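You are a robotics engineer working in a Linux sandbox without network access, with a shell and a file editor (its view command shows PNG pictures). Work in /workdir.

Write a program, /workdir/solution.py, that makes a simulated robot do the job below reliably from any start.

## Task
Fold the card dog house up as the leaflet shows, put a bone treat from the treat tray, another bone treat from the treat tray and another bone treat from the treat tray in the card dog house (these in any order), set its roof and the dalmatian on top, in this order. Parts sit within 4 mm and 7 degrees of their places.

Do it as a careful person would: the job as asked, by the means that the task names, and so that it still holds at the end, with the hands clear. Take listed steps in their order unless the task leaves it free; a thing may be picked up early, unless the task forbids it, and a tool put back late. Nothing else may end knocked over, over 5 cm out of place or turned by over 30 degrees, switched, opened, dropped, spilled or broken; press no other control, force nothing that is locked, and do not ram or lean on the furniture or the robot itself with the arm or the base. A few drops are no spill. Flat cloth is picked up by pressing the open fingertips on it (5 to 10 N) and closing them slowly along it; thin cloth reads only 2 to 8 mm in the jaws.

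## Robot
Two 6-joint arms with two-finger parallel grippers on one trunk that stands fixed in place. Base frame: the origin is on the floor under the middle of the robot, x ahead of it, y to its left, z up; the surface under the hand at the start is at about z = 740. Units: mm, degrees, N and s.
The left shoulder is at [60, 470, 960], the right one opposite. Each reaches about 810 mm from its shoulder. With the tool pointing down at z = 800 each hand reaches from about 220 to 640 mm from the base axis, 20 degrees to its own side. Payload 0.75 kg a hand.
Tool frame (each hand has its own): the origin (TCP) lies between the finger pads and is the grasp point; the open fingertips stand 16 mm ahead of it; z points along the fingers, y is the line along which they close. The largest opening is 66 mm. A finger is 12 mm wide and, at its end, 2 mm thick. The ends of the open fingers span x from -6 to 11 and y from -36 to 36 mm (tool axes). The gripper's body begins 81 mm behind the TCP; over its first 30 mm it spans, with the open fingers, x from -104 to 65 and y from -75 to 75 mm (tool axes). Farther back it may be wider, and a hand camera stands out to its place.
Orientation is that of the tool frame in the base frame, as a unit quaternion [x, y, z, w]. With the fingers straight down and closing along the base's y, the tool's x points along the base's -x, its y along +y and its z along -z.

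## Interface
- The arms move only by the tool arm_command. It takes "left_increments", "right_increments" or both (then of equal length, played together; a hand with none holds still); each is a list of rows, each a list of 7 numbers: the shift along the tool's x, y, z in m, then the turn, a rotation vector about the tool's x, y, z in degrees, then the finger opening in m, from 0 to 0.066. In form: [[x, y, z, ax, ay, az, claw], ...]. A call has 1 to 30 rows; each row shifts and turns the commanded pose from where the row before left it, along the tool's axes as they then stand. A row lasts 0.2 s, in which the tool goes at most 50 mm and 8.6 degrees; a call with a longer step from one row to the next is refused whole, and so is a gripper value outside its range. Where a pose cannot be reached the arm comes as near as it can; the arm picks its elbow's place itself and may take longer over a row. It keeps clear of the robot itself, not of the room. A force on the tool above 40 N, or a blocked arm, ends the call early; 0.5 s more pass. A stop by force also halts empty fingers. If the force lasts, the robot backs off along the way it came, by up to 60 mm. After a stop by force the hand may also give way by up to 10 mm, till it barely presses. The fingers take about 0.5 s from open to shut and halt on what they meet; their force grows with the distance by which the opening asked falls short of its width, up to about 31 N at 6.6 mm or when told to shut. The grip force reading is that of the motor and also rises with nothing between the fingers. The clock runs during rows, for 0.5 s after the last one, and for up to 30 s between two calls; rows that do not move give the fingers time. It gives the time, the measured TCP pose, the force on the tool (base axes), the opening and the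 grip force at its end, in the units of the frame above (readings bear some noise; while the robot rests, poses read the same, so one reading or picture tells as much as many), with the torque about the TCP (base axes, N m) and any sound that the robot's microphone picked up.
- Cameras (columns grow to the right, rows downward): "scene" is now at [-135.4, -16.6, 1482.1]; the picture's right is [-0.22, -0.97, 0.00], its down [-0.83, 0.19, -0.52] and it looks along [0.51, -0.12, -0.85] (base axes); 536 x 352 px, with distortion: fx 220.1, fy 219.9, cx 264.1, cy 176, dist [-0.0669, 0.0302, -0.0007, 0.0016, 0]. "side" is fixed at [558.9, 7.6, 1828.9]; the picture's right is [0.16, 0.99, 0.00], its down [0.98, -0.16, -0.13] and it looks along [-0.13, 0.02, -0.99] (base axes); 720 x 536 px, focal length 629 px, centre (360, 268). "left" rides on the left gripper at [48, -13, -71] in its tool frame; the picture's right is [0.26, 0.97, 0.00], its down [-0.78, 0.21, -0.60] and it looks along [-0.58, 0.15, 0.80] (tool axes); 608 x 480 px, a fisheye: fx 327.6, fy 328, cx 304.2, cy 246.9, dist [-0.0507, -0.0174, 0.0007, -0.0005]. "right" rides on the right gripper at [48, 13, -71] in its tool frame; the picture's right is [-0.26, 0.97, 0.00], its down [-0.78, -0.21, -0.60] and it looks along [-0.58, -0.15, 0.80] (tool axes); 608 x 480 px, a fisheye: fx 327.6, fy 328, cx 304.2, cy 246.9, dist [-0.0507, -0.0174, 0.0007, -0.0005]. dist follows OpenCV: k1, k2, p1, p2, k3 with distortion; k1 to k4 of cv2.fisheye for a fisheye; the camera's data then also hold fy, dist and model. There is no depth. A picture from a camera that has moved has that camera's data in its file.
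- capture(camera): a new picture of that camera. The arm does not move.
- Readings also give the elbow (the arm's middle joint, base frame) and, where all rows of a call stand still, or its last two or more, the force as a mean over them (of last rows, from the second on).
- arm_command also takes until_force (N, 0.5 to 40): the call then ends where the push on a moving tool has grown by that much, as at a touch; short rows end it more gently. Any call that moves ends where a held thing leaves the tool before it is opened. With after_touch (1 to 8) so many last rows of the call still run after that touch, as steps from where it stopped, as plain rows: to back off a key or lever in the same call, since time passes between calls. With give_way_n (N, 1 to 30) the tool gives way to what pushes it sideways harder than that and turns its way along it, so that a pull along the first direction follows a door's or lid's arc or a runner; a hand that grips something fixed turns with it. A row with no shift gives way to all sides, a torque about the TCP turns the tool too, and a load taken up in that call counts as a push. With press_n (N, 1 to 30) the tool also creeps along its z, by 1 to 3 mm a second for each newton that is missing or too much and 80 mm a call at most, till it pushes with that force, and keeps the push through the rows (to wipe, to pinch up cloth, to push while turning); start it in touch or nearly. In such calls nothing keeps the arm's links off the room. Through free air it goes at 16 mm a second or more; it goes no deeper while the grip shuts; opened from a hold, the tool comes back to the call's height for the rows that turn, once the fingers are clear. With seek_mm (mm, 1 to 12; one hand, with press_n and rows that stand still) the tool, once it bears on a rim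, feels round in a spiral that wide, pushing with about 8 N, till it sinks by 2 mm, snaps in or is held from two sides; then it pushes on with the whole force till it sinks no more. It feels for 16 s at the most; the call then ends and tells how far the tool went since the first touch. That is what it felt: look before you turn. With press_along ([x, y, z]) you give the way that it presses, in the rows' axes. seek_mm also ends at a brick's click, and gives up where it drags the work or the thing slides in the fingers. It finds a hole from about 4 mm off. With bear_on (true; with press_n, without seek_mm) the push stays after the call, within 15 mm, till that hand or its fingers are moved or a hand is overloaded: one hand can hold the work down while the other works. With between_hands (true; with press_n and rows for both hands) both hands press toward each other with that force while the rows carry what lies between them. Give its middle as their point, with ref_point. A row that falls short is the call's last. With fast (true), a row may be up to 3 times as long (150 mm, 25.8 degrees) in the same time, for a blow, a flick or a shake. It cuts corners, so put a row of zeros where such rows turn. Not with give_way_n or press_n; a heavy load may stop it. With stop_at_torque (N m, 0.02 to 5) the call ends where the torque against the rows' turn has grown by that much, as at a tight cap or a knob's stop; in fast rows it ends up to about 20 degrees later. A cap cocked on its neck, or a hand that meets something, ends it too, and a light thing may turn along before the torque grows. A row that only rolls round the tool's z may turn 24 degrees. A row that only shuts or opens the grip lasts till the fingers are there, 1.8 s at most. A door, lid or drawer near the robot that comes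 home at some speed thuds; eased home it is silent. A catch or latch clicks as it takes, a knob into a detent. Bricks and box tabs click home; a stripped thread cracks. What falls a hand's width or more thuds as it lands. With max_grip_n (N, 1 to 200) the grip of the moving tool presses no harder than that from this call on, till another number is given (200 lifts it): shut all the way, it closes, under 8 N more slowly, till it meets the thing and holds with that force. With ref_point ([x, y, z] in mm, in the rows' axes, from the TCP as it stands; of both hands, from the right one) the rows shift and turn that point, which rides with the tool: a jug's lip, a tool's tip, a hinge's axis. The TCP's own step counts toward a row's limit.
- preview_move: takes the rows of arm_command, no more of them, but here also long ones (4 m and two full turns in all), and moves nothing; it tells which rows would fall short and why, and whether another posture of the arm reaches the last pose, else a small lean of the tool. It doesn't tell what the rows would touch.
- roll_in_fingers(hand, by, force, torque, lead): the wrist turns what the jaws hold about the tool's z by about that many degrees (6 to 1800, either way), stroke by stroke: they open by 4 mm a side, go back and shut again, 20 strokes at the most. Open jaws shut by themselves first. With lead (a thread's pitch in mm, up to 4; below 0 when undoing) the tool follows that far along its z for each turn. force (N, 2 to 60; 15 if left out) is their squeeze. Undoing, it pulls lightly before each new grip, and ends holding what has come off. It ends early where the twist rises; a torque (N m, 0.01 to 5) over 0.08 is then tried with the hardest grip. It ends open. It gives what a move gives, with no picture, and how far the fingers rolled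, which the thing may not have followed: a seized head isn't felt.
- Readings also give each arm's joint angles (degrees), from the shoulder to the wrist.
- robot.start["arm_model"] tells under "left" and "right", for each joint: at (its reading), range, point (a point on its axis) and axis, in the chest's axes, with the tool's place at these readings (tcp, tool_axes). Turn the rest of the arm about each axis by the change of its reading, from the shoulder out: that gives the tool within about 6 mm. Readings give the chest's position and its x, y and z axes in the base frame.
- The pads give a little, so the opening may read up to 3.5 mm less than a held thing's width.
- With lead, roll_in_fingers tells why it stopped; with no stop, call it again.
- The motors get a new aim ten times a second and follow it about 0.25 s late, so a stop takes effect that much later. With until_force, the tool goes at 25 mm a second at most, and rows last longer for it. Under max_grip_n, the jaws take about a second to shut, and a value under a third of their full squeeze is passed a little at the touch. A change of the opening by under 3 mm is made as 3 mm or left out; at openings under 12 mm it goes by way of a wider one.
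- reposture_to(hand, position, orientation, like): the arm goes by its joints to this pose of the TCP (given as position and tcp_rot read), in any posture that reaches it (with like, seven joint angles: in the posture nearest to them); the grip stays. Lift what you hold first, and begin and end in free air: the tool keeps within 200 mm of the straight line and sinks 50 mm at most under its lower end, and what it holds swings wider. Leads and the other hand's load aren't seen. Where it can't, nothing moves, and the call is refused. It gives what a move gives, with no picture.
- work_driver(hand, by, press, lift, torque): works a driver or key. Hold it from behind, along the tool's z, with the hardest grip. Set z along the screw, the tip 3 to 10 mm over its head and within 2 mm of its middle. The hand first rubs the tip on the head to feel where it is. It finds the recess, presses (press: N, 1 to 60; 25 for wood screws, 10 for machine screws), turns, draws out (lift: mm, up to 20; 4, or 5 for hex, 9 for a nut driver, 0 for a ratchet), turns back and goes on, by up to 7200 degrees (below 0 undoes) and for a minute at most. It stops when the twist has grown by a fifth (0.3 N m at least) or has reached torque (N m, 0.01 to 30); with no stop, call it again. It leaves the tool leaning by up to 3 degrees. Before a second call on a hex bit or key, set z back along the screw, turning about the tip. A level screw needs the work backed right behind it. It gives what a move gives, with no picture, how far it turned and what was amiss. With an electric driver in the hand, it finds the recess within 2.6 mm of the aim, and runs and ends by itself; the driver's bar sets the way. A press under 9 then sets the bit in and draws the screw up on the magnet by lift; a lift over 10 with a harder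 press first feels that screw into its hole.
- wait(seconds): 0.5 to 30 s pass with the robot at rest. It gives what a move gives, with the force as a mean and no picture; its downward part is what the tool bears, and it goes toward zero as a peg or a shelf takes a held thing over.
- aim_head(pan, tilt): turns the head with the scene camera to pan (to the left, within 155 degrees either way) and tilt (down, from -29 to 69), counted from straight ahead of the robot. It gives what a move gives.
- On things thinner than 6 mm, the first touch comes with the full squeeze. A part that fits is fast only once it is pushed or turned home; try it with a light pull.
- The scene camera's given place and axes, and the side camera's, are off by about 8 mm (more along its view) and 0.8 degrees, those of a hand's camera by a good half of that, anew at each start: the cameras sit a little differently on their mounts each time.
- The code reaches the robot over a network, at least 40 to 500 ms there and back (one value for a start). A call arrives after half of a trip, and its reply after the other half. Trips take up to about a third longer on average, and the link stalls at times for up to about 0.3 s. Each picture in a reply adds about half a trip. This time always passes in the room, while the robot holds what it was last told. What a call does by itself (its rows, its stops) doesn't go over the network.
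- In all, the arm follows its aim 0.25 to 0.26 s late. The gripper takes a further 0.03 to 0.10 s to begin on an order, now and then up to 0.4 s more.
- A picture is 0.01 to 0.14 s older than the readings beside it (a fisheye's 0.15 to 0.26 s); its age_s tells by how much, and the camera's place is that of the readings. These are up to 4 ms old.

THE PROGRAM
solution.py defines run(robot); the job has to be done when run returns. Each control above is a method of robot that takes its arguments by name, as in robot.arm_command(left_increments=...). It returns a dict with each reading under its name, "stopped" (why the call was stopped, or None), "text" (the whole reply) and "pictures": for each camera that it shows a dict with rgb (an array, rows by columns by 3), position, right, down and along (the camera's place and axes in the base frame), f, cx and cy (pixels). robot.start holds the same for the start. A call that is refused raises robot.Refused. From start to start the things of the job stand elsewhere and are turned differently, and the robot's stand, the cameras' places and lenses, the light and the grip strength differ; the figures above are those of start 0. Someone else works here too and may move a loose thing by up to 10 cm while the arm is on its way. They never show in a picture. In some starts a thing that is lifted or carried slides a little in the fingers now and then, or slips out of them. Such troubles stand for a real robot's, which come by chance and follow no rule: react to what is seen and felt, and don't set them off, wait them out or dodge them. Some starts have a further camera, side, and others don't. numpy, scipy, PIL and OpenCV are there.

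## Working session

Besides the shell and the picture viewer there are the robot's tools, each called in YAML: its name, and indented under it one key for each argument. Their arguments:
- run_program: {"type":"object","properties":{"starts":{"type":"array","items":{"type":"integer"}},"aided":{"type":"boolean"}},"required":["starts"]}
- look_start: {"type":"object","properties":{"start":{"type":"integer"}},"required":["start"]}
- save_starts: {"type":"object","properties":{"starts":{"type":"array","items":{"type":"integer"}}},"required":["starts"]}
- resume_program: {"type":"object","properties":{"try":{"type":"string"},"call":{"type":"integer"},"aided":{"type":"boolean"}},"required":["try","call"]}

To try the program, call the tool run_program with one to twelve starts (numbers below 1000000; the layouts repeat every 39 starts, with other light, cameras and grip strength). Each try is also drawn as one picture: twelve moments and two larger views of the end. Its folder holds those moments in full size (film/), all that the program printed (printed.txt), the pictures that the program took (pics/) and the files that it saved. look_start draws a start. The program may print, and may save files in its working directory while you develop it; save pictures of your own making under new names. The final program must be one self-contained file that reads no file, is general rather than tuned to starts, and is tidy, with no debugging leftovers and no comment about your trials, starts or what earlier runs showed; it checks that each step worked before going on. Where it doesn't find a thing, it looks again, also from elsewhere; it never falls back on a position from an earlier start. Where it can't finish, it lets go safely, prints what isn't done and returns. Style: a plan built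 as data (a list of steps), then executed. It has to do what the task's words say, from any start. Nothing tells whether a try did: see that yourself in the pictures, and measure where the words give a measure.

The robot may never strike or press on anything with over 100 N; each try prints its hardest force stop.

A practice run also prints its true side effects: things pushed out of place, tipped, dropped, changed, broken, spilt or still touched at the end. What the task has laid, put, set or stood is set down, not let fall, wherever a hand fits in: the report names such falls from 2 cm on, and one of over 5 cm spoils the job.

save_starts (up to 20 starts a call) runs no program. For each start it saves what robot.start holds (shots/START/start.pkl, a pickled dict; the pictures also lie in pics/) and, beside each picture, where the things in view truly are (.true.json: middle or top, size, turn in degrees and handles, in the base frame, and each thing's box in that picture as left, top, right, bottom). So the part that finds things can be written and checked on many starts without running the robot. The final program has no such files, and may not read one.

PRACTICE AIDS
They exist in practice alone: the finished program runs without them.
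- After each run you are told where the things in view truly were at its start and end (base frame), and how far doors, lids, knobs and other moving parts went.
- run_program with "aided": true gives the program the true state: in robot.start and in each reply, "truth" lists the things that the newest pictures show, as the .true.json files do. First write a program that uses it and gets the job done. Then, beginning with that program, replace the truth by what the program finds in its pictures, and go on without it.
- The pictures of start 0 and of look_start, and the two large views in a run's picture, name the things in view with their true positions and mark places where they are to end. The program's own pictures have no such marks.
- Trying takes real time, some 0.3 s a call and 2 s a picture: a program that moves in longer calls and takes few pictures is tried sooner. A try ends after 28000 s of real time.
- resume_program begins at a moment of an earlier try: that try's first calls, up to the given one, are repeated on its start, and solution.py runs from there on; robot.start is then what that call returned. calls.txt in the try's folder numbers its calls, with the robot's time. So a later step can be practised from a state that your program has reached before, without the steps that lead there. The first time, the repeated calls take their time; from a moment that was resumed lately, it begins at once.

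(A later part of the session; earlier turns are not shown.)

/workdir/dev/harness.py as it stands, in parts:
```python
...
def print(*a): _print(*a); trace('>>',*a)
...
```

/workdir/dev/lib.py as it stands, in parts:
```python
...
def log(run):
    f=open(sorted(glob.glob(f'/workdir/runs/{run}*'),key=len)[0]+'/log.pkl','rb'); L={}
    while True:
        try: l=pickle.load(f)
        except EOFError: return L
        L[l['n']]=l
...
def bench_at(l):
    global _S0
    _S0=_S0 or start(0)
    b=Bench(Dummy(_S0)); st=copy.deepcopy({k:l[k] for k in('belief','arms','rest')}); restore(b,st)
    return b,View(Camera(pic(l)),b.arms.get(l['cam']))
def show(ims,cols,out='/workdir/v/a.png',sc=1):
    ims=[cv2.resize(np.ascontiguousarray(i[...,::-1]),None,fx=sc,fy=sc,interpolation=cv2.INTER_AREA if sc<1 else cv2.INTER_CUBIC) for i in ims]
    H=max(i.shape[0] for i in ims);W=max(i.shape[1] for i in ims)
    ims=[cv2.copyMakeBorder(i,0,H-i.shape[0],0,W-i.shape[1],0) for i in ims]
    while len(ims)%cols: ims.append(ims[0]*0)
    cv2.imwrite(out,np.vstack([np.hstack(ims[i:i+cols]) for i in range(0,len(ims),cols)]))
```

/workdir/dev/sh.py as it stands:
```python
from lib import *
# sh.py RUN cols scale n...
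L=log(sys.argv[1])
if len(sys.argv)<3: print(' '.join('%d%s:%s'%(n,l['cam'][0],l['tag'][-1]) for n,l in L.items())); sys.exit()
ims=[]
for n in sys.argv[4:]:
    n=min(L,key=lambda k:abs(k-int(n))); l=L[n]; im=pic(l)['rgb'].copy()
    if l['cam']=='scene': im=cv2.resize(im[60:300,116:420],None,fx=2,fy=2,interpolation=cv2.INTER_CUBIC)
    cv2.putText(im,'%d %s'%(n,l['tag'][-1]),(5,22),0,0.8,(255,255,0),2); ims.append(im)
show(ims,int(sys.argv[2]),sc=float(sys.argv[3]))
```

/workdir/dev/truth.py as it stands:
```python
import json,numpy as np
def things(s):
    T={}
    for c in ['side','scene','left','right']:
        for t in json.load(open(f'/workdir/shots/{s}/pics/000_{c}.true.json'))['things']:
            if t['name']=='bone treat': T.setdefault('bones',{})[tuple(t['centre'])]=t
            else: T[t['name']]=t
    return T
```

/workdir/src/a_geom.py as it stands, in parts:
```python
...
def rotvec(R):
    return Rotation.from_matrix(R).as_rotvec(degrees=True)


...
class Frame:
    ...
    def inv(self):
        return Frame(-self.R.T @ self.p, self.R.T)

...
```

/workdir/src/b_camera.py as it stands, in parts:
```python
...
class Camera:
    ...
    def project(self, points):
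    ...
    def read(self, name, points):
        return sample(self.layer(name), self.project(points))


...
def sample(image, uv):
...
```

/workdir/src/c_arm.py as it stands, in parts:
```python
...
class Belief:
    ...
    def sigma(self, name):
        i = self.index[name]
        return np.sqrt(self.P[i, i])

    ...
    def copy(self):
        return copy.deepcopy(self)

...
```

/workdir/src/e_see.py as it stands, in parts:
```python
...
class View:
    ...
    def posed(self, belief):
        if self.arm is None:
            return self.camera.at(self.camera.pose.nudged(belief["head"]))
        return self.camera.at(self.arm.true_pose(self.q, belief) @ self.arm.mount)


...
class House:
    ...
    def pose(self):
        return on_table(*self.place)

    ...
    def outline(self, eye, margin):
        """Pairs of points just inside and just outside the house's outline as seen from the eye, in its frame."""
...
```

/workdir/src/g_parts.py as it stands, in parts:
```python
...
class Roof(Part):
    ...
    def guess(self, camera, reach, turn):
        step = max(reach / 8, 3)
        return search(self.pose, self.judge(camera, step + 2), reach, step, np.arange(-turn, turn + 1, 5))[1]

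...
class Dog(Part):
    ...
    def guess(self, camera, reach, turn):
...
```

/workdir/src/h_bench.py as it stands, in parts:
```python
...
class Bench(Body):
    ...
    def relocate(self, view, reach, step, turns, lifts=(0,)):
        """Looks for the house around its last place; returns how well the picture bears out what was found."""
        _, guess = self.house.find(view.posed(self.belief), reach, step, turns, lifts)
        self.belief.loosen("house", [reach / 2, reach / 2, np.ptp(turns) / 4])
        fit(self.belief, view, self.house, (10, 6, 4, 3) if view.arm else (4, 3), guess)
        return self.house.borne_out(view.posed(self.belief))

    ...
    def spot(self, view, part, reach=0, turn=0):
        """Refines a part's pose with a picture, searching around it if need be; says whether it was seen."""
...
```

run_program:
  starts: [41,42,43,44,45,46,47,48]
  aided: true

```text
start 41: the program ran to its end; ended at 1061 s after 481 calls; force stops 0; side effects: none; picture: runs/039_start41/film.png
truly, at the start (base frame, mm): card dog house middle [391.0, -10.0, 741.0], turned -81.0 degrees; bone treat middle [459.0, 278.0, 753.0], turned -148.0 degrees; card dog house inside top [395.0, -10.0, 742.0], turned -81.0 degrees; bone treat middle [414.0, 394.0, 753.0], turned -162.0 degrees; bone treat middle [437.0, 336.0, 753.0], turned -155.0 degrees; red dog house roof middle [429.0, -374.0, 792.0], turned 140.0 degrees; stamped dalmatian middle [276.0, -348.0, 804.0], turned -93.0 degrees; card dog house right front ear middle [327.0, -115.0, 741.0], turned to 0.0 degrees (shut 90.0, open 0.0); card dog house left front ear middle [297.0, 68.0, 741.0], turned to -0.0 degrees (shut 90.0, open 0.0); card dog house front gable middle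 [295.0, -26.0, 741.0], turned to -0.0 degrees (shut 90.0, open 0.0); card dog house left inner wall middle [367.0, 141.0, 741.0], turned to -0.0 degrees (shut 90.0, open 0.0); card dog house left wall top middle [371.0, 113.0, 741.0], turned to -0.0 degrees (shut 90.0, open 0.0); card dog house left outer wall middle [376.0, 85.0, 741.0], turned to 0.0 degrees (shut 90.0, open 0.0); card dog house right outer wall middle [407.0, -106.0, 741.0], turned to 0.0 degrees (shut 90.0, open 0.0); card dog house right wall top middle [411.0, -134.0, 741.0], turned to -0.0 degrees (shut 90.0, open 0.0); card dog house right inner wall middle [416.0, -161.0, 741.0], turned to -0.0 degrees (shut 90.0, open 0.0)
truly, at the end (base frame, mm): card dog house middle [373.0, -28.0, 741.0], turned -1.0 degrees; bone treat middle [372.0, -22.0, 750.0], turned -90.0 degrees; card dog house inside top [373.0, -24.0, 742.0], turned -1.0 degrees; bone treat middle [340.0, -26.0, 750.0], turned -90.0 degrees; bone treat middle [407.0, -26.0, 750.0], turned -88.0 degrees; red dog house roof middle [373.0, -29.0, 825.0], turned 179.0 degrees; stamped dalmatian middle [371.0, -29.0, 897.0], turned -1.0 degrees; roof holder middle [353.0, -351.0, 754.0], turned -93.0 degrees; treat tray middle [437.0, 336.0, 746.0], turned -155.0 degrees; card dog house front gable middle [372.0, -85.0, 783.0], turned to 89.1 degrees (shut 90.0, open 0.0); card dog house left front ear middle [304.0, -59.0, 766.0], turned to 89.5 degrees (shut 90.0, open 0.0); card dog house left wall top middle [304.0, -27.0, 793.0], turned to 91.1 degrees (shut 90.0, open 0.0); card dog house left outer wall middle [302.0, -27.0, 767.0], turned to 89.5 degrees (shut 90.0, open 0.0); card dog house left inner wall middle [306.0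, -27.0, 767.0], turned to 89.3 degrees (shut 90.0, open 0.0)
truly, parts that move: card dog house right front ear turns from 90 (shut) to 0 (open) degrees: 0 at the start, -26.9 to 150.2 on the way, 89.5 at the end; card dog house left front ear turns from 90 (shut) to 0 (open) degrees: -0 at the start, -26.9 to 135.8 on the way, 89.5 at the end; card dog house front gable turns from 90 (shut) to 0 (open) degrees: -0 at the start, -0 to 151.9 on the way, 89.1 at the end; card dog house left inner wall turns from 90 (shut) to 0 (open) degrees: -0 at the start, -0.1 to 97.5 on the way, 89.3 at the end; card dog house left wall top turns from 90 (shut) to 0 (open) degrees: -0 at the start, -0 to 100.4 on the way, 91.1 at the end; card dog house left outer wall turns from 90 (shut) to 0 (open) degrees: 0 at the start, -0.4 to 90.5 on the way, 89.5 at the end; card dog house right outer wall turns from 90 (shut) to 0 (open) degrees: 0 at the start, -0.1 to 90.5 on the way, 89.5 at the end; card dog house right wall top turns from 90 (shut) to 0 (open) degrees: -0 at the start, -0 to 102.5 on the way, 90.6 at the end
All steps are done.

start 42: the program ran to its end; ended at 729 s after 365 calls; force stops 0; side effects: none; picture: runs/039_start42/film.png
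truly, at the start (base frame, mm): card dog house middle [400.0, -55.0, 741.0], turned -105.0 degrees; bone treat middle [363.0, 295.0, 753.0], turned 130.0 degrees; card dog house inside top [404.0, -56.0, 742.0], turned -105.0 degrees; bone treat middle [417.0, 325.0, 753.0], turned 123.0 degrees; bone treat middle [471.0, 355.0, 753.0], turned 116.0 degrees; red dog house roof middle [448.0, -415.0, 792.0], turned -133.0 degrees; stamped dalmatian middle [323.0, -319.0, 804.0], turned -115.0 degrees; treat tray middle [417.0, 325.0, 746.0], turned 123.0 degrees; card dog house left inner wall middle [441.0, 93.0, 741.0], turned to -0.0 degrees (shut 90.0, open 0.0); card dog house right front ear middle [298.0, -123.0, 741.0], turned to 0.0 degrees (shut 90.0, open 0.0); card dog house right outer wall middle [374.0, -149.0, 741.0], turned to 0.0 degrees (shut 90.0, open 0.0); card dog house right wall top middle [366.0, -176.0, 741.0], turned to -0.0 degrees (shut 90.0, open 0.0); card dog house left wall top middle [433.0, 66.0, 741.0], turned to -0.0 degrees (shut 90.0, open 0.0); card dog house right inner wall middle [359.0, -203.0, 741.0], turned to -0.0 degrees (shut 90.0, open 0.0); card dog house front gable middle [306.0, -29.0, 741.0], turned to -0.0 degrees (shut 90.0, open 0.0); card dog house left front ear middle [347.0, 56.0, 741.0], turned to -0.0 degrees (shut 90.0, open 0.0)
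truly, at the end (base frame, mm): card dog house middle [378.0, -15.0, 741.0], turned -1.0 degrees; bone treat middle [363.0, 295.0, 753.0], turned 130.0 degrees; card dog house inside top [378.0, -11.0, 742.0], turned -1.0 degrees; bone treat middle [417.0, 325.0, 753.0], turned 123.0 degrees; bone treat middle [471.0, 355.0, 753.0], turned 116.0 degrees; red dog house roof middle [448.0, -415.0, 792.0], turned -133.0 degrees; stamped dalmatian middle [323.0, -319.0, 804.0], turned -115.0 degrees; roof holder middle [393.0, -352.0, 754.0], turned -115.0 degrees; treat tray middle [417.0, 325.0, 746.0], turned 123.0 degrees; card dog house front gable middle [377.0, -71.0, 783.0], turned to 89.5 degrees (shut 90.0, open 0.0); card dog house left front ear middle [309.0, -46.0, 766.0], turned to 89.5 degrees (shut 90.0, open 0.0); card dog house back gable middle [379.0, 42.0, 783.0], turned to 88.8 degrees (shut 90.0, open 0.0); card dog house left wall top middle [309.0, -14.0, 793.0], turned to 89.5 degrees (shut 90.0, open 0.0)
truly, parts that move: card dog house left inner wall turns from 90 (shut) to 0 (open) degrees: -0 at the start, -0.1 to 98.9 on the way, 90 at the end; card dog house right front ear turns from 90 (shut) to 0 (open) degrees: 0 at the start, -27.6 to 152.2 on the way, 89.5 at the end; card dog house right outer wall turns from 90 (shut) to 0 (open) degrees: 0 at the start, -0.4 to 90.5 on the way, 89.5 at the end; card dog house right wall top turns from 90 (shut) to 0 (open) degrees: -0 at the start, -0 to 100.6 on the way, 90 at the end; card dog house left wall top turns from 90 (shut) to 0 (open) degrees: -0 at the start, -0 to 100.5 on the way, 89.5 at the end; card dog house right inner wall turns from 90 (shut) to 0 (open) degrees: -0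 at the start, -0 to 103.5 on the way, 90.1 at the end; card dog house front gable turns from 90 (shut) to 0 (open) degrees: -0 at the start, -0 to 152.3 on the way, 89.5 at the end; card dog house left front ear turns from 90 (shut) to 0 (open) degrees: -0 at the start, -27.6 to 139.6 on the way, 89.5 at the end
Trying to set the house between the hands and find its door: the card house is not to be seen
Trying to set the house between the hands and find its door: the card house is not to be seen
Trying to set the house between the hands and find its door: the card house is not to be seen
Trying to set the house between the hands and find its door: the card house is not to be seen
Trying to set the house between the hands and find its door: the card house is not to be seen
Not done: set the house between the hands and find its door; put the first treat in; put the second treat in; put the third treat in; set the roof on; set the dalmatian on top

start 43: the program ran to its end; ended at 907 s after 490 calls; force stops 0; side effects: none; picture: runs/039_start43/film.png
truly, at the start (base frame, mm): card dog house middle [423.0, 74.0, 741.0], turned 125.0 degrees; bone treat middle [413.0, 415.0, 753.0], turned -137.0 degrees; card dog house inside top [419.0, 72.0, 742.0], turned 125.0 degrees; bone treat middle [373.0, 463.0, 753.0], turned -144.0 degrees; bone treat middle [452.0, 367.0, 753.0], turned -130.0 degrees; red dog house roof middle [516.0, -292.0, 795.0], turned -137.0 degrees; stamped dalmatian middle [392.0, -310.0, 804.0], turned -76.0 degrees; card dog house left back ear middle [410.0, -48.0, 741.0], turned to 0.0 degrees (shut 90.0, open 0.0); card dog house back gable middle [343.0, 18.0, 741.0], turned to -0.0 degrees (shut 90.0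, open 0.0); card dog house right inner wall middle [335.0, 200.0, 741.0], turned to -0.0 degrees (shut 90.0, open 0.0); card dog house right front ear middle [435.0, 196.0, 741.0], turned to 0.0 degrees (shut 90.0, open 0.0); card dog house right wall top middle [351.0, 177.0, 741.0], turned to -0.0 degrees (shut 90.0, open 0.0); card dog house left outer wall middle [478.0, -6.0, 741.0], turned to 0.0 degrees (shut 90.0, open 0.0); card dog house right outer wall middle [367.0, 153.0, 741.0], turned to 0.0 degrees (shut 90.0, open 0.0); card dog house left wall top middle [494.0, -29.0, 741.0], turned to -0.0 degrees (shut 90.0, open 0.0); card dog house left inner wall middle [510.0, -52.0, 741.0], turned to -0.0 degrees (shut 90.0, open 0.0)
truly, at the end (base frame, mm): card dog house middle [385.0, -31.0, 741.0], turned -179.0 degrees; bone treat middle [387.0, -28.0, 750.0], turned 93.0 degrees; card dog house inside top [385.0, -35.0, 742.0], turned -179.0 degrees; bone treat middle [355.0, -33.0, 750.0], turned -89.0 degrees; bone treat middle [420.0, -29.0, 750.0], turned -89.0 degrees; red dog house roof middle [385.0, -32.0, 825.0], turned -179.0 degrees; stamped dalmatian middle [385.0, -32.0, 897.0], turned -180.0 degrees; treat tray middle [413.0, 415.0, 746.0], turned -137.0 degrees; roof holder middle [468.0, -290.0, 754.0], turned -76.0 degrees; card dog house back gable middle [385.0, -87.0, 783.0], turned to 89.1 degrees (shut 90.0, open 0.0); card dog house right back ear middle [316.0, -63.0, 766.0], turned to 89.5 degrees (shut 90.0, open 0.0); card dog house right wall top middle [316.0, -31.0, 793.0], turned to 91.3 degrees (shut 90.0, open 0.0); card dog house right outer wall middle [314.0, -31.0, 767.0], turned to 89.5 degrees (shut 90.0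, open 0.0); card dog house right inner wall middle [319.0, -31.0, 767.0], turned to 88.8 degrees (shut 90.0, open 0.0)
truly, parts that move: card dog house left back ear turns from 90 (shut) to 0 (open) degrees: 0 at the start, -27.5 to 152.7 on the way, 89.5 at the end; card dog house back gable turns from 90 (shut) to 0 (open) degrees: -0 at the start, -0 to 153 on the way, 89.1 at the end; card dog house right inner wall turns from 90 (shut) to 0 (open) degrees: -0 at the start, -0.1 to 97.1 on the way, 88.8 at the end; card dog house right front ear turns from 90 (shut) to 0 (open) degrees: 0 at the start, -27.6 to 155.8 on the way, 89.5 at the end; card dog house right wall top turns from 90 (shut) to 0 (open) degrees: -0 at the start, -0 to 100 on the way, 91.3 at the end; card dog house left outer wall turns from 90 (shut) to 0 (open) degrees: 0 at the start, -0.3 to 90.1 on the way, 89.5 at the end; card dog house right outer wall turns from 90 (shut) to 0 (open) degrees: 0 at the start, -0.1 to 90.3 on the way, 89.5 at the end; card dog house left wall top turns from 90 (shut) to 0 (open) degrees: -0 at the start, -0 to 102.7 on the way, 92.1 at the end
All steps are done.

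start 44: the program ran to its end; ended at 1265 s after 545 calls; force stops 0; side effects: none; picture: runs/039_start44/film.png
truly, at the start (base frame, mm): card dog house middle [404.0, 29.0, 741.0], turned -48.0 degrees; bone treat middle [368.0, 393.0, 753.0], turned -13.0 degrees; card dog house inside top [407.0, 32.0, 742.0], turned -48.0 degrees; bone treat middle [342.0, 336.0, 753.0], turned -20.0 degrees; bone treat middle [317.0, 279.0, 753.0], turned -27.0 degrees; red dog house roof middle [442.0, -256.0, 792.0], turned 85.0 degrees; stamped dalmatian middle [315.0, -306.0, 804.0], turned -84.0 degrees; card dog house front gable middle [332.0, -37.0, 741.0], turned to -0.0 degrees (shut 90.0, open 0.0); card dog house right front ear middle [408.0, -93.0, 741.0], turned to 0.0 degrees (shut 90.0, open 0.0); card dog house right outer wall middle [470.0, -42.0, 741.0], turned to 0.0 degrees (shut 90.0, open 0.0); card dog house left front ear middle [282.0, 44.0, 741.0], turned to -0.0 degrees (shut 90.0, open 0.0); card dog house right wall top middle [489.0, -63.0, 741.0], turned to -0.0 degrees (shut 90.0, open 0.0); card dog house left outer wall middle [339.0, 101.0, 741.0], turned to 0.0 degrees (shut 90.0, open 0.0); card dog house right inner wall middle [508.0, -84.0, 741.0], turned to -0.0 degrees (shut 90.0, open 0.0); card dog house left wall top middle [320.0, 122.0, 741.0], turned to -0.0 degrees (shut 90.0, open 0.0); card dog house right back ear middle [526.0, 15.0, 741.0], turned to 0.0 degrees (shut 90.0, open 0.0)
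truly, at the end (base frame, mm): card dog house middle [364.0, -6.0, 741.0], turned -180.0 degrees; bone treat middle [363.0, 5.0, 750.0], turned 90.0 degrees; card dog house inside top [364.0, -10.0, 742.0], turned -180.0 degrees; bone treat middle [330.0, -4.0, 750.0], turned 90.0 degrees; bone treat middle [395.0, -4.0, 750.0], turned 90.0 degrees; red dog house roof middle [364.0, -7.0, 825.0], turned 0.0 degrees; stamped dalmatian middle [379.0, -300.0, 757.0], turned -83.0 degrees; roof holder middle [393.0, -297.0, 754.0], turned -84.0 degrees; card dog house front gable middle [364.0, 50.0, 783.0], turned to 89.4 degrees (shut 90.0, open 0.0); card dog house right front ear middle [295.0, 26.0, 766.0], turned to 89.5 degrees (shut 90.0, open 0.0); card dog house left wall top middle [433.0, -6.0, 793.0], turned to 89.3 degrees (shut 90.0, open 0.0); card dog house left front ear middle [432.0, 26.0, 766.0], turned to 89.5 degrees (shut 90.0, open 0.0); card dog house right outer wall middle [293.0, -6.0, 767.0], turned to 89.5 degrees (shut 90.0, open 0.0); card dog house left inner wall middle [430.0, -6.0, 768.0], turned to 90.3 degrees (shut 90.0, open 0.0); card dog house left outer wall middle [435.0, -6.0, 767.0], turned to 89.5 degrees (shut 90.0, open 0.0); card dog house back gable middle [364.0, -63.0, 783.0], turned to 89.4 degrees (shut 90.0, open 0.0)
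truly, parts that move: card dog house front gable turns from 90 (shut) to 0 (open) degrees: -0 at the start, -0 to 152.4 on the way, 89.4 at the end; card dog house right front ear turns from 90 (shut) to 0 (open) degrees: 0 at the start, -27.6 to 152.7 on the way, 89.5 at the end; card dog house right outer wall turns from 90 (shut) to 0 (open) degrees: 0 at the start, -0.6 to 90.5 on the way, 89.5 at the end; card dog house left front ear turns from 90 (shut) to 0 (open) degrees: -0 at the start, -27.6 to 140.4 on the way, 89.5 at the end; card dog house right wall top turns from 90 (shut) to 0 (open) degrees: -0 at the start, -0 to 100.6 on the way, 90.4 at the end; card dog house left outer wall turns from 90 (shut) to 0 (open) degrees: 0 at the start, -0.1 to 90.5 on the way, 89.5 at the end; card dog house right inner wall turns from 90 (shut) to 0 (open) degrees: -0 at the start, -0 to 97.6 on the way, 90 at the end; card dog house left wall top turns from 90 (shut) to 0 (open) degrees: -0 at the start, -0 to 102.4 on the way, 89.3 at the end
Trying to set the dalmatian on top: the dalmatian hangs awry
Trying to set the dalmatian on top: the dalmatian hangs awry
Trying to set the dalmatian on top: the dalmatian hangs awry
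Trying to set the dalmatian on top: the dalmatian hangs awry
Trying to set the dalmatian on top: the dalmatian hangs awry
Not done: set the dalmatian on top

start 45: the program ran to its end; ended at 1068 s after 526 calls; force stops 0; side effects: none; picture: runs/039_start45/film.png
truly, at the start (base frame, mm): card dog house middle [345.0, 31.0, 741.0], turned 165.0 degrees; bone treat middle [438.0, 262.0, 753.0], turned -100.0 degrees; card dog house inside top [344.0, 27.0, 742.0], turned 165.0 degrees; bone treat middle [322.0, 306.0, 753.0], turned -114.0 degrees; bone treat middle [380.0, 284.0, 753.0], turned -107.0 degrees; red dog house roof middle [438.0, -321.0, 792.0], turned -23.0 degrees; stamped dalmatian middle [289.0, -365.0, 804.0], turned -99.0 degrees; card dog house front gable middle [371.0, 125.0, 741.0], turned to -0.0 degrees (shut 90.0, open 0.0); card dog house right front ear middle [277.0, 134.0, 741.0], turned to 0.0 degrees (shut 90.0, open 0.0); card dog house right outer wall middle [252.0, 57.0, 741.0], turned to -0.0 degrees (shut 90.0, open 0.0); card dog house back gable middle [319.0, -63.0, 741.0], turned to -0.0 degrees (shut 90.0, open 0.0); card dog house right wall top middle [225.0, 65.0, 741.0], turned to -0.0 degrees (shut 90.0, open 0.0); card dog house right back ear middle [234.0, -22.0, 741.0], turned to 0.0 degrees (shut 90.0, open 0.0); treat tray middle [380.0, 284.0, 746.0], turned -107.0 degrees; card dog house left front ear middle [456.0, 84.0, 741.0], turned to -0.0 degrees (shut 90.0, open 0.0); card dog house right inner wall middle [198.0, 72.0, 741.0], turned to -0.0 degrees (shut 90.0, open 0.0)
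truly, at the end (base frame, mm): card dog house middle [387.0, -22.0, 741.0], turned 180.0 degrees; bone treat middle [387.0, -23.0, 750.0], turned 89.0 degrees; card dog house inside top [387.0, -26.0, 742.0], turned 180.0 degrees; bone treat middle [357.0, -27.0, 750.0], turned 90.0 degrees; bone treat middle [423.0, -27.0, 750.0], turned 92.0 degrees; red dog house roof middle [387.0, -21.0, 825.0], turned 0.0 degrees; stamped dalmatian middle [388.0, -21.0, 897.0], turned 180.0 degrees; roof holder middle [366.0, -377.0, 754.0], turned -99.0 degrees; treat tray middle [380.0, 284.0, 746.0], turned -107.0 degrees; card dog house back gable middle [387.0, -79.0, 783.0], turned to 89.0 degrees (shut 90.0, open 0.0); card dog house right back ear middle [319.0, -54.0, 766.0], turned to 89.5 degrees (shut 90.0, open 0.0); card dog house right wall top middle [319.0, -22.0, 793.0], turned to 90.8 degrees (shut 90.0, open 0.0)
truly, parts that move: card dog house front gable turns from 90 (shut) to 0 (open) degrees: -0 at the start, -0 to 152.1 on the way, 89.9 at the end; card dog house right front ear turns from 90 (shut) to 0 (open) degrees: 0 at the start, -27.3 to 152.8 on the way, 89.5 at the end; card dog house right outer wall turns from 90 (shut) to 0 (open) degrees: -0 at the start, -0.2 to 90.5 on the way, 89.5 at the end; card dog house back gable turns from 90 (shut) to 0 (open) degrees: -0 at the start, -0 to 153.1 on the way, 89 at the end; card dog house right wall top turns from 90 (shut) to 0 (open) degrees: -0 at the start, -0 to 102.2 on the way, 90.8 at the end; card dog house right back ear turns from 90 (shut) to 0 (open) degrees: 0 at the start, -27.5 to 136.7 on the way, 89.5 at the end; card dog house left front ear turns from 90 (shut) to 0 (open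) degrees: -0 at the start, -27.3 to 142.4 on the way, 89.5 at the end; card dog house right inner wall turns from 90 (shut) to 0 (open) degrees: -0 at the start, -0.1 to 99.7 on the way, 89.3 at the end
Trying to put the third treat in: no treat is to be seen
All steps are done.

start 46: the program ran to its end; ended at 987 s after 570 calls; force stops 0; side effects: none; picture: runs/039_start46/film.png
truly, at the start (base frame, mm): card dog house middle [447.0, -9.0, 741.0], turned -66.0 degrees; bone treat middle [458.0, 251.0, 753.0], turned -12.0 degrees; card dog house inside top [451.0, -7.0, 742.0], turned -66.0 degrees; bone treat middle [477.0, 373.0, 753.0], turned 2.0 degrees; bone treat middle [467.0, 312.0, 753.0], turned -5.0 degrees; red dog house roof middle [492.0, -358.0, 792.0], turned -161.0 degrees; stamped dalmatian middle [311.0, -387.0, 804.0], turned -96.0 degrees; card dog house front gable middle [358.0, -48.0, 741.0], turned to -0.0 degrees (shut 90.0, open 0.0); card dog house right front ear middle [411.0, -126.0, 741.0], turned to 0.0 degrees (shut 90.0, open 0.0); card dog house left front ear middle [336.0, 44.0, 741.0], turned to -0.0 degrees (shut 90.0, open 0.0); card dog house right outer wall middle [486.0, -97.0, 741.0], turned to 0.0 degrees (shut 90.0, open 0.0); card dog house right wall top middle [497.0, -123.0, 741.0], turned to -0.0 degrees (shut 90.0, open 0.0); card dog house left inner wall middle [385.0, 131.0, 741.0], turned to -0.0 degrees (shut 90.0, open 0.0); card dog house left wall top middle [397.0, 106.0, 741.0], turned to -0.0 degrees (shut 90.0, open 0.0); card dog house right inner wall middle [509.0, -149.0, 741.0], turned to -0.0 degrees (shut 90.0, open 0.0); card dog house left outer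 wall middle [408.0, 80.0, 741.0], turned to 0.0 degrees (shut 90.0, open 0.0)
truly, at the end (base frame, mm): card dog house middle [361.0, -12.0, 741.0], turned 179.0 degrees; bone treat middle [363.0, -10.0, 750.0], turned 92.0 degrees; card dog house inside top [361.0, -16.0, 742.0], turned 179.0 degrees; bone treat middle [330.0, -14.0, 750.0], turned 89.0 degrees; bone treat middle [396.0, -13.0, 750.0], turned 91.0 degrees; red dog house roof middle [361.0, -11.0, 825.0], turned 179.0 degrees; stamped dalmatian middle [361.0, -11.0, 897.0], turned 179.0 degrees; roof holder middle [388.0, -395.0, 754.0], turned -96.0 degrees; treat tray middle [467.0, 312.0, 746.0], turned -5.0 degrees; card dog house back gable middle [360.0, -68.0, 783.0], turned to 89.6 degrees (shut 90.0, open 0.0); card dog house front gable middle [362.0, 45.0, 783.0], turned to 88.9 degrees (shut 90.0, open 0.0); card dog house right back ear middle [292.0, -42.0, 766.0], turned to 89.5 degrees (shut 90.0, open 0.0); card dog house right wall top middle [292.0, -11.0, 793.0], turned to 90.8 degrees (shut 90.0, open 0.0)
truly, parts that move: card dog house front gable turns from 90 (shut) to 0 (open) degrees: -0 at the start, -0 to 153.4 on the way, 88.9 at the end; card dog house right front ear turns from 90 (shut) to 0 (open) degrees: 0 at the start, -28.7 to 153.1 on the way, 89.5 at the end; card dog house left front ear turns from 90 (shut) to 0 (open) degrees: -0 at the start, -28.7 to 143.1 on the way, 89.5 at the end; card dog house right outer wall turns from 90 (shut) to 0 (open) degrees: 0 at the start, -0.2 to 90.5 on the way, 89.5 at the end; card dog house right wall top turns from 90 (shut) to 0 (open) degrees: -0 at the start, -0 to 100.7 on the way, 90.8 at the end;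 card dog house left inner wall turns from 90 (shut) to 0 (open) degrees: -0 at the start, -0.1 to 98.5 on the way, 89.3 at the end; card dog house left wall top turns from 90 (shut) to 0 (open) degrees: -0 at the start, -0 to 99.6 on the way, 90.8 at the end; card dog house right inner wall turns from 90 (shut) to 0 (open) degrees: -0 at the start, -0.1 to 97.4 on the way, 89.5 at the end
All steps are done.

start 47: the program ran to its end; ended at 1141 s after 586 calls; force stops 0; side effects: none; picture: runs/039_start47/film.png
truly, at the start (base frame, mm): card dog house middle [439.0, -51.0, 741.0], turned -65.0 degrees; bone treat middle [425.0, 267.0, 753.0], turned -73.0 degrees; card dog house inside top [442.0, -49.0, 742.0], turned -65.0 degrees; bone treat middle [301.0, 253.0, 753.0], turned -87.0 degrees; bone treat middle [363.0, 260.0, 753.0], turned -80.0 degrees; red dog house roof middle [430.0, -391.0, 796.0], turned 115.0 degrees; stamped dalmatian middle [288.0, -403.0, 804.0], turned -80.0 degrees; card dog house left inner wall middle [374.0, 88.0, 741.0], turned to -0.0 degrees (shut 90.0, open 0.0); treat tray middle [363.0, 260.0, 746.0], turned -80.0 degrees; card dog house left wall top middle [386.0, 62.0, 741.0], turned to -0.0 degrees (shut 90.0, open 0.0); card dog house left outer wall middle [398.0, 37.0, 741.0], turned to 0.0 degrees (shut 90.0, open 0.0); card dog house left back ear middle [472.0, 67.0, 741.0], turned to 0.0 degrees (shut 90.0, open 0.0); card dog house left front ear middle [327.0, -1.0, 741.0], turned to -0.0 degrees (shut 90.0, open 0.0); card dog house front gable middle [350.0, -93.0, 741.0], turned to -0.0 degrees (shut 90.0, open 0.0); card dog house back gable middle [527.0, -10.0, 741.0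], turned to -0.0 degrees (shut 90.0, open 0.0); card dog house right front ear middle [405.0, -169.0, 741.0], turned to 0.0 degrees (shut 90.0, open 0.0)
truly, at the end (base frame, mm): card dog house middle [368.0, -26.0, 741.0], turned 179.0 degrees; bone treat middle [368.0, -21.0, 750.0], turned 90.0 degrees; card dog house inside top [368.0, -30.0, 742.0], turned 179.0 degrees; bone treat middle [337.0, -25.0, 750.0], turned 89.0 degrees; bone treat middle [400.0, -25.0, 750.0], turned 89.0 degrees; red dog house roof middle [368.0, -27.0, 825.0], turned 179.0 degrees; stamped dalmatian middle [368.0, -27.0, 897.0], turned 178.0 degrees; roof holder middle [366.0, -390.0, 754.0], turned -80.0 degrees; treat tray middle [363.0, 260.0, 746.0], turned -80.0 degrees; card dog house back gable middle [366.0, -82.0, 783.0], turned to 89.0 degrees (shut 90.0, open 0.0); card dog house right back ear middle [298.0, -56.0, 766.0], turned to 89.5 degrees (shut 90.0, open 0.0); card dog house right wall top middle [299.0, -24.0, 793.0], turned to 90.6 degrees (shut 90.0, open 0.0)
truly, parts that move: card dog house left inner wall turns from 90 (shut) to 0 (open) degrees: -0 at the start, -0.1 to 94.8 on the way, 89.9 at the end; card dog house left wall top turns from 90 (shut) to 0 (open) degrees: -0 at the start, -0 to 102.5 on the way, 90.2 at the end; card dog house left outer wall turns from 90 (shut) to 0 (open) degrees: 0 at the start, -0.6 to 90.5 on the way, 89.5 at the end; card dog house left back ear turns from 90 (shut) to 0 (open) degrees: 0 at the start, -27.5 to 152.2 on the way, 89.5 at the end; card dog house left front ear turns from 90 (shut) to 0 (open) degrees: -0 at the start, -23.7 to 140.4 on the way, 89.5 at the end; card dog house front gable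 turns from 90 (shut) to 0 (open) degrees: -0 at the start, -0 to 150.9 on the way, 89.7 at the end; card dog house back gable turns from 90 (shut) to 0 (open) degrees: -0 at the start, -0 to 152.6 on the way, 89 at the end; card dog house right front ear turns from 90 (shut) to 0 (open) degrees: 0 at the start, -23.7 to 157.4 on the way, 89.5 at the end
All steps are done.

start 48: the program ran to its end; ended at 928 s after 535 calls; force stops 0; side effects: none; picture: runs/039_start48/film.png
truly, at the start (base frame, mm): card dog house middle [397.0, 18.0, 741.0], turned -54.0 degrees; bone treat middle [416.0, 363.0, 753.0], turned -105.0 degrees; card dog house inside top [400.0, 20.0, 742.0], turned -54.0 degrees; bone treat middle [360.0, 390.0, 753.0], turned -112.0 degrees; bone treat middle [304.0, 416.0, 753.0], turned -119.0 degrees; red dog house roof middle [492.0, -246.0, 792.0], turned 120.0 degrees; stamped dalmatian middle [334.0, -348.0, 804.0], turned -76.0 degrees; card dog house left back ear middle [406.0, 140.0, 741.0], turned to 0.0 degrees (shut 90.0, open 0.0); card dog house left inner wall middle [306.0, 141.0, 741.0], turned to -0.0 degrees (shut 90.0, open 0.0); card dog house left wall top middle [322.0, 119.0, 741.0], turned to -0.0 degrees (shut 90.0, open 0.0); card dog house left outer wall middle [339.0, 96.0, 741.0], turned to 0.0 degrees (shut 90.0, open 0.0); card dog house front gable middle [318.0, -40.0, 741.0], turned to -0.0 degrees (shut 90.0, open 0.0); card dog house back gable middle [475.0, 76.0, 741.0], turned to -0.0 degrees (shut 90.0, open 0.0); card dog house left front ear middle [277.0, 45.0, 741.0], turned to -0.0 degrees (shut 90.0, open 0.0); treat tray middle [360.0, 390.0, 746.0], turned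 -112.0 degrees; card dog house right front ear middle [387.0, -105.0, 741.0], turned to 0.0 degrees (shut 90.0, open 0.0)
truly, at the end (base frame, mm): card dog house middle [365.0, -13.0, 741.0], turned 179.0 degrees; bone treat middle [364.0, -8.0, 750.0], turned 90.0 degrees; card dog house inside top [365.0, -17.0, 742.0], turned 179.0 degrees; bone treat middle [334.0, -13.0, 750.0], turned 90.0 degrees; bone treat middle [399.0, -10.0, 750.0], turned -90.0 degrees; red dog house roof middle [365.0, -13.0, 825.0], turned 179.0 degrees; stamped dalmatian middle [365.0, -13.0, 897.0], turned 179.0 degrees; treat tray middle [360.0, 390.0, 746.0], turned -112.0 degrees; roof holder middle [409.0, -330.0, 754.0], turned -76.0 degrees; card dog house back gable middle [364.0, -70.0, 783.0], turned to 88.9 degrees (shut 90.0, open 0.0); card dog house right back ear middle [296.0, -44.0, 766.0], turned to 89.5 degrees (shut 90.0, open 0.0); card dog house front gable middle [365.0, 44.0, 783.0], turned to 88.8 degrees (shut 90.0, open 0.0)
truly, parts that move: card dog house left back ear turns from 90 (shut) to 0 (open) degrees: 0 at the start, -27.5 to 154.4 on the way, 89.5 at the end; card dog house left inner wall turns from 90 (shut) to 0 (open) degrees: -0 at the start, -0.1 to 97.2 on the way, 89.1 at the end; card dog house left wall top turns from 90 (shut) to 0 (open) degrees: -0 at the start, -0 to 101.9 on the way, 91.1 at the end; card dog house left outer wall turns from 90 (shut) to 0 (open) degrees: 0 at the start, -0.1 to 90.5 on the way, 89.5 at the end; card dog house front gable turns from 90 (shut) to 0 (open) degrees: -0 at the start, -0 to 153.6 on the way, 88.8 at the end; card dog house back gable turns from 90 (shut) to 0 (open) degrees: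 -0 at the start, -0 to 152.7 on the way, 88.9 at the end; card dog house left front ear turns from 90 (shut) to 0 (open) degrees: -0 at the start, -29.7 to 141.3 on the way, 89.5 at the end; card dog house right front ear turns from 90 (shut) to 0 (open) degrees: 0 at the start, -29.7 to 155.2 on the way, 89.5 at the end
All steps are done.
```

```bash
cd /workdir; tail -22 runs/039_start42/trace.txt | cut -c1-170; echo; sed -n '/MARK s12/,$p' runs/039_start44/trace.txt | cut -c1-170 | head -20; cd dev; python3 sh.py 039_start42 | tr ' ' '\n' | tail -14 | tr '\n' ' '; echo; python3 sh.py 039_start44 | tr ' ' '\n' | tail -22 | tr '\n' ' '
```

```text
STEP 5 raise one wall and lock it over its ears True calls 260 clock 530.0 real 93
MARK s6 260
 #262 survey [419.8 -11.1 -94. ] q0.72 room 223 edge 234 err [ 3.8  1.9 -3. ] e+- 90/94 e++ 81/83
  way ('right', 1, 1, -20) [419.8 -11.1 -94. ] [ 419.8  -11.1 -252.4]
 #272 survey [426.6  -9.6 110. ] q0.87 room 225 edge 234 err [1.6 1.4 2. ] e++ 81/83
  way ('right', 1, -1, 0) [426.6  -9.6 110. ] [426.6  -9.6  90. ]
 #281 survey [428.3  -9.5  90.8] q0.97 room 226 edge 234 err [-1.7  1.5  0.8] e++ 81/83
  #301 measure ('outer', 1) -7.1 [90. 27. 18.] err [-5.1  3.7 -0.6] e+- 88/94 o+ 90/57 t+ 27/7 i+ 18/6
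   #305 stopped stopped in row 9 (left hand): the held thing left the tool; the commanded pose is now the measured one
   #318 heard click, click
STEP 6 raise the other wall and lock it over its ears True calls 322 clock 646.7 real 127
MARK s7 322
 #324 survey [430.3 -10.9  91.3] q0.82 room 225 edge 234 err [3.3 2.1 1.3] 
  way ('right', 1, -1, 0) [430.3 -10.9  91.3] [376. -16. 180.]
>> Trying to set the house between the hands and find its door: the card house is not to be seen
>> Trying to set the house between the hands and find its door: the card house is not to be seen
>> Trying to set the house between the hands and find its door: the card house is not to be seen
>> Trying to set the house between the hands and find its door: the card house is not to be seen
>> Trying to set the house between the hands and find its door: the card house is not to be seen
STEP 7 set the house between the hands and find its door False calls 363 clock 726.8 real 82
>> Not done: set the house between the hands and find its door; put the first treat in; put the second treat in; put the third treat in; set the roof on; set the dalmatia
MARK end 365

MARK s12 465
  #472 spot r dog True q1.00 rel [ 49.4 300.   62.7] [-0.1  0.  96.5] true [ 49. 300.  63.] yaw 96 tilt 1
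  #479 took right 1.4
  #487 spot r roof True q0.89 rel [  0.2   0.5 103.9] [   0.3   -0.9 -179.4] true [  0.   1. 105.] yaw -180 tilt 0
  #488 spot l roof True q0.90 rel [ -0.8  -0.4 103.6] [   0.3   -1.7 -179.5] true [  0.   1. 105.] yaw -180 tilt 0
  #488 spot l dog False q0.42 rel [  1.8   0.9 196.9] [-0.9 -0.2  0.7] true [  2.   1. 191.] yaw 0 tilt 1
>> Trying to set the dalmatian on top: the dalmatian hangs awry
  #498 spot r roof True q0.89 rel [ -1.6  -2.8 105.7] [  -0.2   -0.9 -179.9] true [  0.   1. 105.] yaw -180 tilt 0
  #499 spot l roof True q0.90 rel [ -2.6  -3.  104.6] [ -0.2   1.6 179.9] true [  0.   1. 105.] yaw -180 tilt 0
  #499 spot l dog False q0.53 rel [  1.3  -2.4 200.5] [-1.8  0.5  0.4] true [  4.   1. 193.] yaw 0 tilt 2
>> Trying to set the dalmatian on top: the dalmatian hangs awry
  #509 spot r roof True q0.89 rel [ -4.8  -2.3 104.7] [  -0.1   -0.7 -179.9] true [  0.   1. 105.] yaw -180 tilt 0
  #510 spot l roof True q0.90 rel [ -5.7  -2.6 104.3] [ -0.1   1.6 179.9] true [  0.   1. 105.] yaw -180 tilt 0
  #510 spot l dog False q0.53 rel [  2.6   0.4 200. ] [-1.3  0.2  0.3] true [  8.   3. 193.] yaw 0 tilt 1
>> Trying to set the dalmatian on top: the dalmatian hangs awry
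  #520 spot r roof True q0.89 rel [ -2.1  -2.2 104.3] [   0.1   -0.7 -179.9] true [  0.   1. 105.] yaw -180 tilt 0
  #521 spot l roof True q0.90 rel [ -3.   -2.7 104.2] [   0.1   -1.6 -180. ] true [  0.   1. 105.] yaw -180 tilt 0
  #521 spot l dog False q0.53 rel [  0.9   0.3 199.2] [-1.2  0.1  0.2] true [  4.   3. 193.] yaw 0 tilt 1
>> Trying to set the dalmatian on top: the dalmatian hangs awry
  #531 spot r roof True q0.89 rel [ -2.   -0.  104.6] [  -0.1   -0.8 -179.8] true [  0.   1. 105.] yaw -180 tilt 0
311l:look 313l:look 324s:survey 326r:look 334s:survey 336s:survey 340s:survey 342s:survey 346s:survey 348s:survey 352s:survey 354s:survey 358s:survey 360s:survey 
454l:look 456r:put_roof 457l:look 464r:put_roof 465l:look 467s:overview 469r:find_dog 472r:find_dog 487r:see_top 488l:see_top 492s:overview 498r:see_top 499l:see_top 503s:overview 509r:see_top 510l:see_top 514s:overview 520r:see_top 521l:see_top 525s:overview 531r:see_top 532l:see_top 
```

```bash
cd /workdir/dev && cat > t9.py <<'E'
from lib import *
ims=[]
L=log('039_start44')
for n in (488,499):
    b,v=bench_at(L[n]); b.spot(v,b.roof,24,15); cam=v.posed(b.belief)
    ims.append(cam.rgb)
    x, z = np.meshgrid(np.arange(-42, 42.1,.25), np.arange(52, -68,-.25))
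    P=b.dog.pose(np.stack([x, 0*x+1, z], -1))
    rgb=np.clip(sample(cam.rgb.astype(np.float32),cam.project(P))*1.6,0,255).astype(np.uint8)
    for sx,_,sz in b.dog.spots: cv2.circle(rgb,(int((sx+42)*4),int((52-sz)*4)),2,(255,255,0),-1)
    ims.append(rgb)
    g=b.dog.guess(cam,12,15); print((b.dog.pose.inv()@g).p,rotvec((b.dog.pose.inv()@g).R))
L=log('039_start42')
for n in (334,336):
    b,v=bench_at(L[n]); cam=v.posed(b.belief); print(b.house.place,b.belief.sigma('house'),b.belief['head'])
    im=cv2.resize(cam.rgb,None,fx=4,fy=4,interpolation=cv2.INTER_CUBIC)
    b2=b.belief.copy(); print(b.relocate(v,40,10,np.arange(-18,19,6)),b.house.place); cam=v.posed(b.belief)
    i,o=b.house.outline(cam.pose.p,4)
    for P,c in ((i,(255,0,0)),(o,(0,0,255))):
        for u in cam.project(b.house.pose(P)): cv2.circle(im,tuple(((u+.5)*4).astype(int)),1,c,-1)
    c=(cam.project(b.house.pose.p)*4).astype(int); ims.append(im[c[1]-240:c[1]+240,c[0]-300:c[0]+300])
show(ims,3,sc=0.75)
E
python3 t9.py
```

```text
[ -2.  -22.   -0.4] [-0.  3.  1.]
[ -2.1 -22.   -0.7] [ 0.3  3.2 -7. ]
[374.8 -13.2 179.6] [6. 6. 4.] [ 0.7  0.7 -7.1 -0.2 -0.1  0.2]
0.5352632 [380.7 -15.4 177.7]
[374.8 -13.2 179.6] [6. 6. 4.] [0. 0. 0. 0. 0. 0.]
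0.5912952 [390.5 -14.6 179.6]
```

View /workdir/v/a.png

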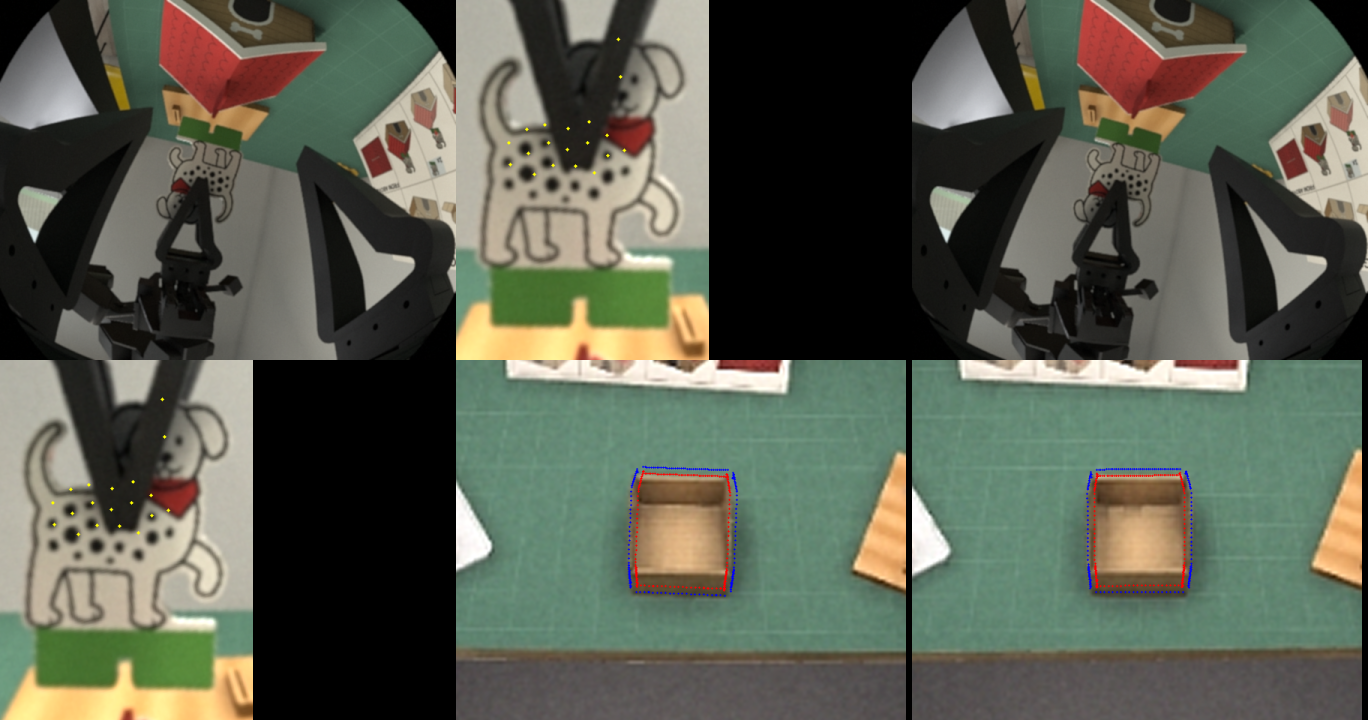

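```bash
cd /workdir/dev && cat > t10.py <<'E'
from lib import *
def q(h,camera,m):
    inside, outside = (h.pose(part) for part in h.outline(camera.pose.p, m))
    agrees = camera.read("card", inside) * camera.read("mat", outside)
    differs = camera.read("mat", inside) + camera.read("card", outside) * camera.read("lit", inside) / 2
    return agrees.sum() / (agrees.sum() + np.minimum(differs, 1).sum() + 3)
R=[]
for s in range(41,49):
    L=log('039_start%d'%s)
    for n,l in L.items():
        if l['tag'][-1]!='survey' or n<10: continue
        b,v=bench_at(l); b.relocate(v,40,10,np.arange(-18,19,6)); cam=v.posed(b.belief)
        row=[q(b.house,cam,m) for m in (4,6,7)]
        b.belief.x[b.belief.index['house'][2]]+=90; row+=[q(b.house,cam,m) for m in (4,6,7)]
        R.append([b.house.finished]+row)
R=np.array(R,float); np.set_printoptions(precision=2)
for f in (0,1): print(f,(R[:,0]==f).sum()); print(np.percentile(R[R[:,0]==f,1:],[0,5,50,95,100],axis=0))
E
python3 t10.py; cd ..; for s in 41 43 45 46 47 48; do echo == $s; grep -E "STEP|>>|lowered|inside|look|False|stopped" runs/039_start$s/trace.txt | grep -v "left the tool" | sed 's/STEP \([0-9]*\) .* \(True\|False\) calls \([0-9]*\).*/S\1:\3/' | cut -c1-110 | grep -v inside | tr '\n' ' ' ; echo; done
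```

```text
0 99
[[0.25 0.41 0.47 0.   0.   0.01]
 [0.79 0.93 0.95 0.   0.01 0.01]
 [0.92 0.97 0.98 0.03 0.07 0.1 ]
 [0.97 0.98 0.99 0.1  0.19 0.23]
 [0.98 0.99 0.99 0.14 0.26 0.32]]
1 49
[[0.46 0.8  0.88 0.   0.01 0.03]
 [0.5  0.82 0.9  0.   0.01 0.05]
 [0.84 0.96 0.97 0.01 0.06 0.16]
 [0.95 0.98 0.99 0.08 0.22 0.34]
 [0.97 0.99 0.99 0.1  0.35 0.48]]
== 41
S0:6 S1:70 S2:107 S3:163 S4:219 S5:260 S6:323 S7:338 S8:365 S9:388 S10:413 S11:444   #475 lowered (0, 0) True [ 0.1 -0.   0.7] lag [-0.3 -1.   3.2] S12:478 >> All steps are done. 
== 43
S0:6 S1:78 S2:118 S3:173 S4:230 S5:273 S6:327 S7:343 S8:372 S9:395 S10:419 S11:452   #484 lowered (0, 0) True [-0.1  0.7  0.4] lag [-0.4  0.   3. ] S12:487 >> All steps are done. 
== 45
S0:6 S1:64 S2:104 S3:158 S4:222 S5:259 S6:323 S7:337 S8:363 S9:389 >> Trying to put the third treat in: no treat is to be seen S10:428 S11:460   #493 lowered (0, 0) True [ 0.3 -0.   0.5] lag [-0.   1.4  2.8]   #520 lowered (0, 0) True [-0.  -0.6  0.5] lag [-0.1  0.5  2.6] S12:523 >> All steps are done. 
== 46
S0:6 S1:71 S2:111 S3:166 S4:232 S5:273 S6:336 S7:351 S8:379 S9:404 S10:427   #461 look l q0.73 err [4.3 0.  0. ]  S11:528   #564 lowered (0, 0) True [-0.1  0.3  0.3] lag [0.4 1.5 2.7] S12:567 >> All steps are done. 
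== 47
S0:6 S1:66 S2:113 S3:227 S4:292 S5:336 S6:398 S7:413 S8:438 S9:466 S10:489 S11:521   #554 lowered (0, 0) True [0.4 0.2 0.6] lag [0.1 0.6 3.5]   #580 lowered (0, 0) True [ 0.1 -0.2  0.3] lag [-0.8 -0.6  2.9] S12:583 >> All steps are done. 
== 48
S0:6 S1:66 S2:106 S3:164 S4:220 S5:262 S6:312 S7:326 S8:351 S9:376 S10:400 S11:497   #529 lowered (0, 0) True [0.4 0.8 0.4] lag [-0.6  0.9  3. ] S12:532 >> All steps are done. 
```

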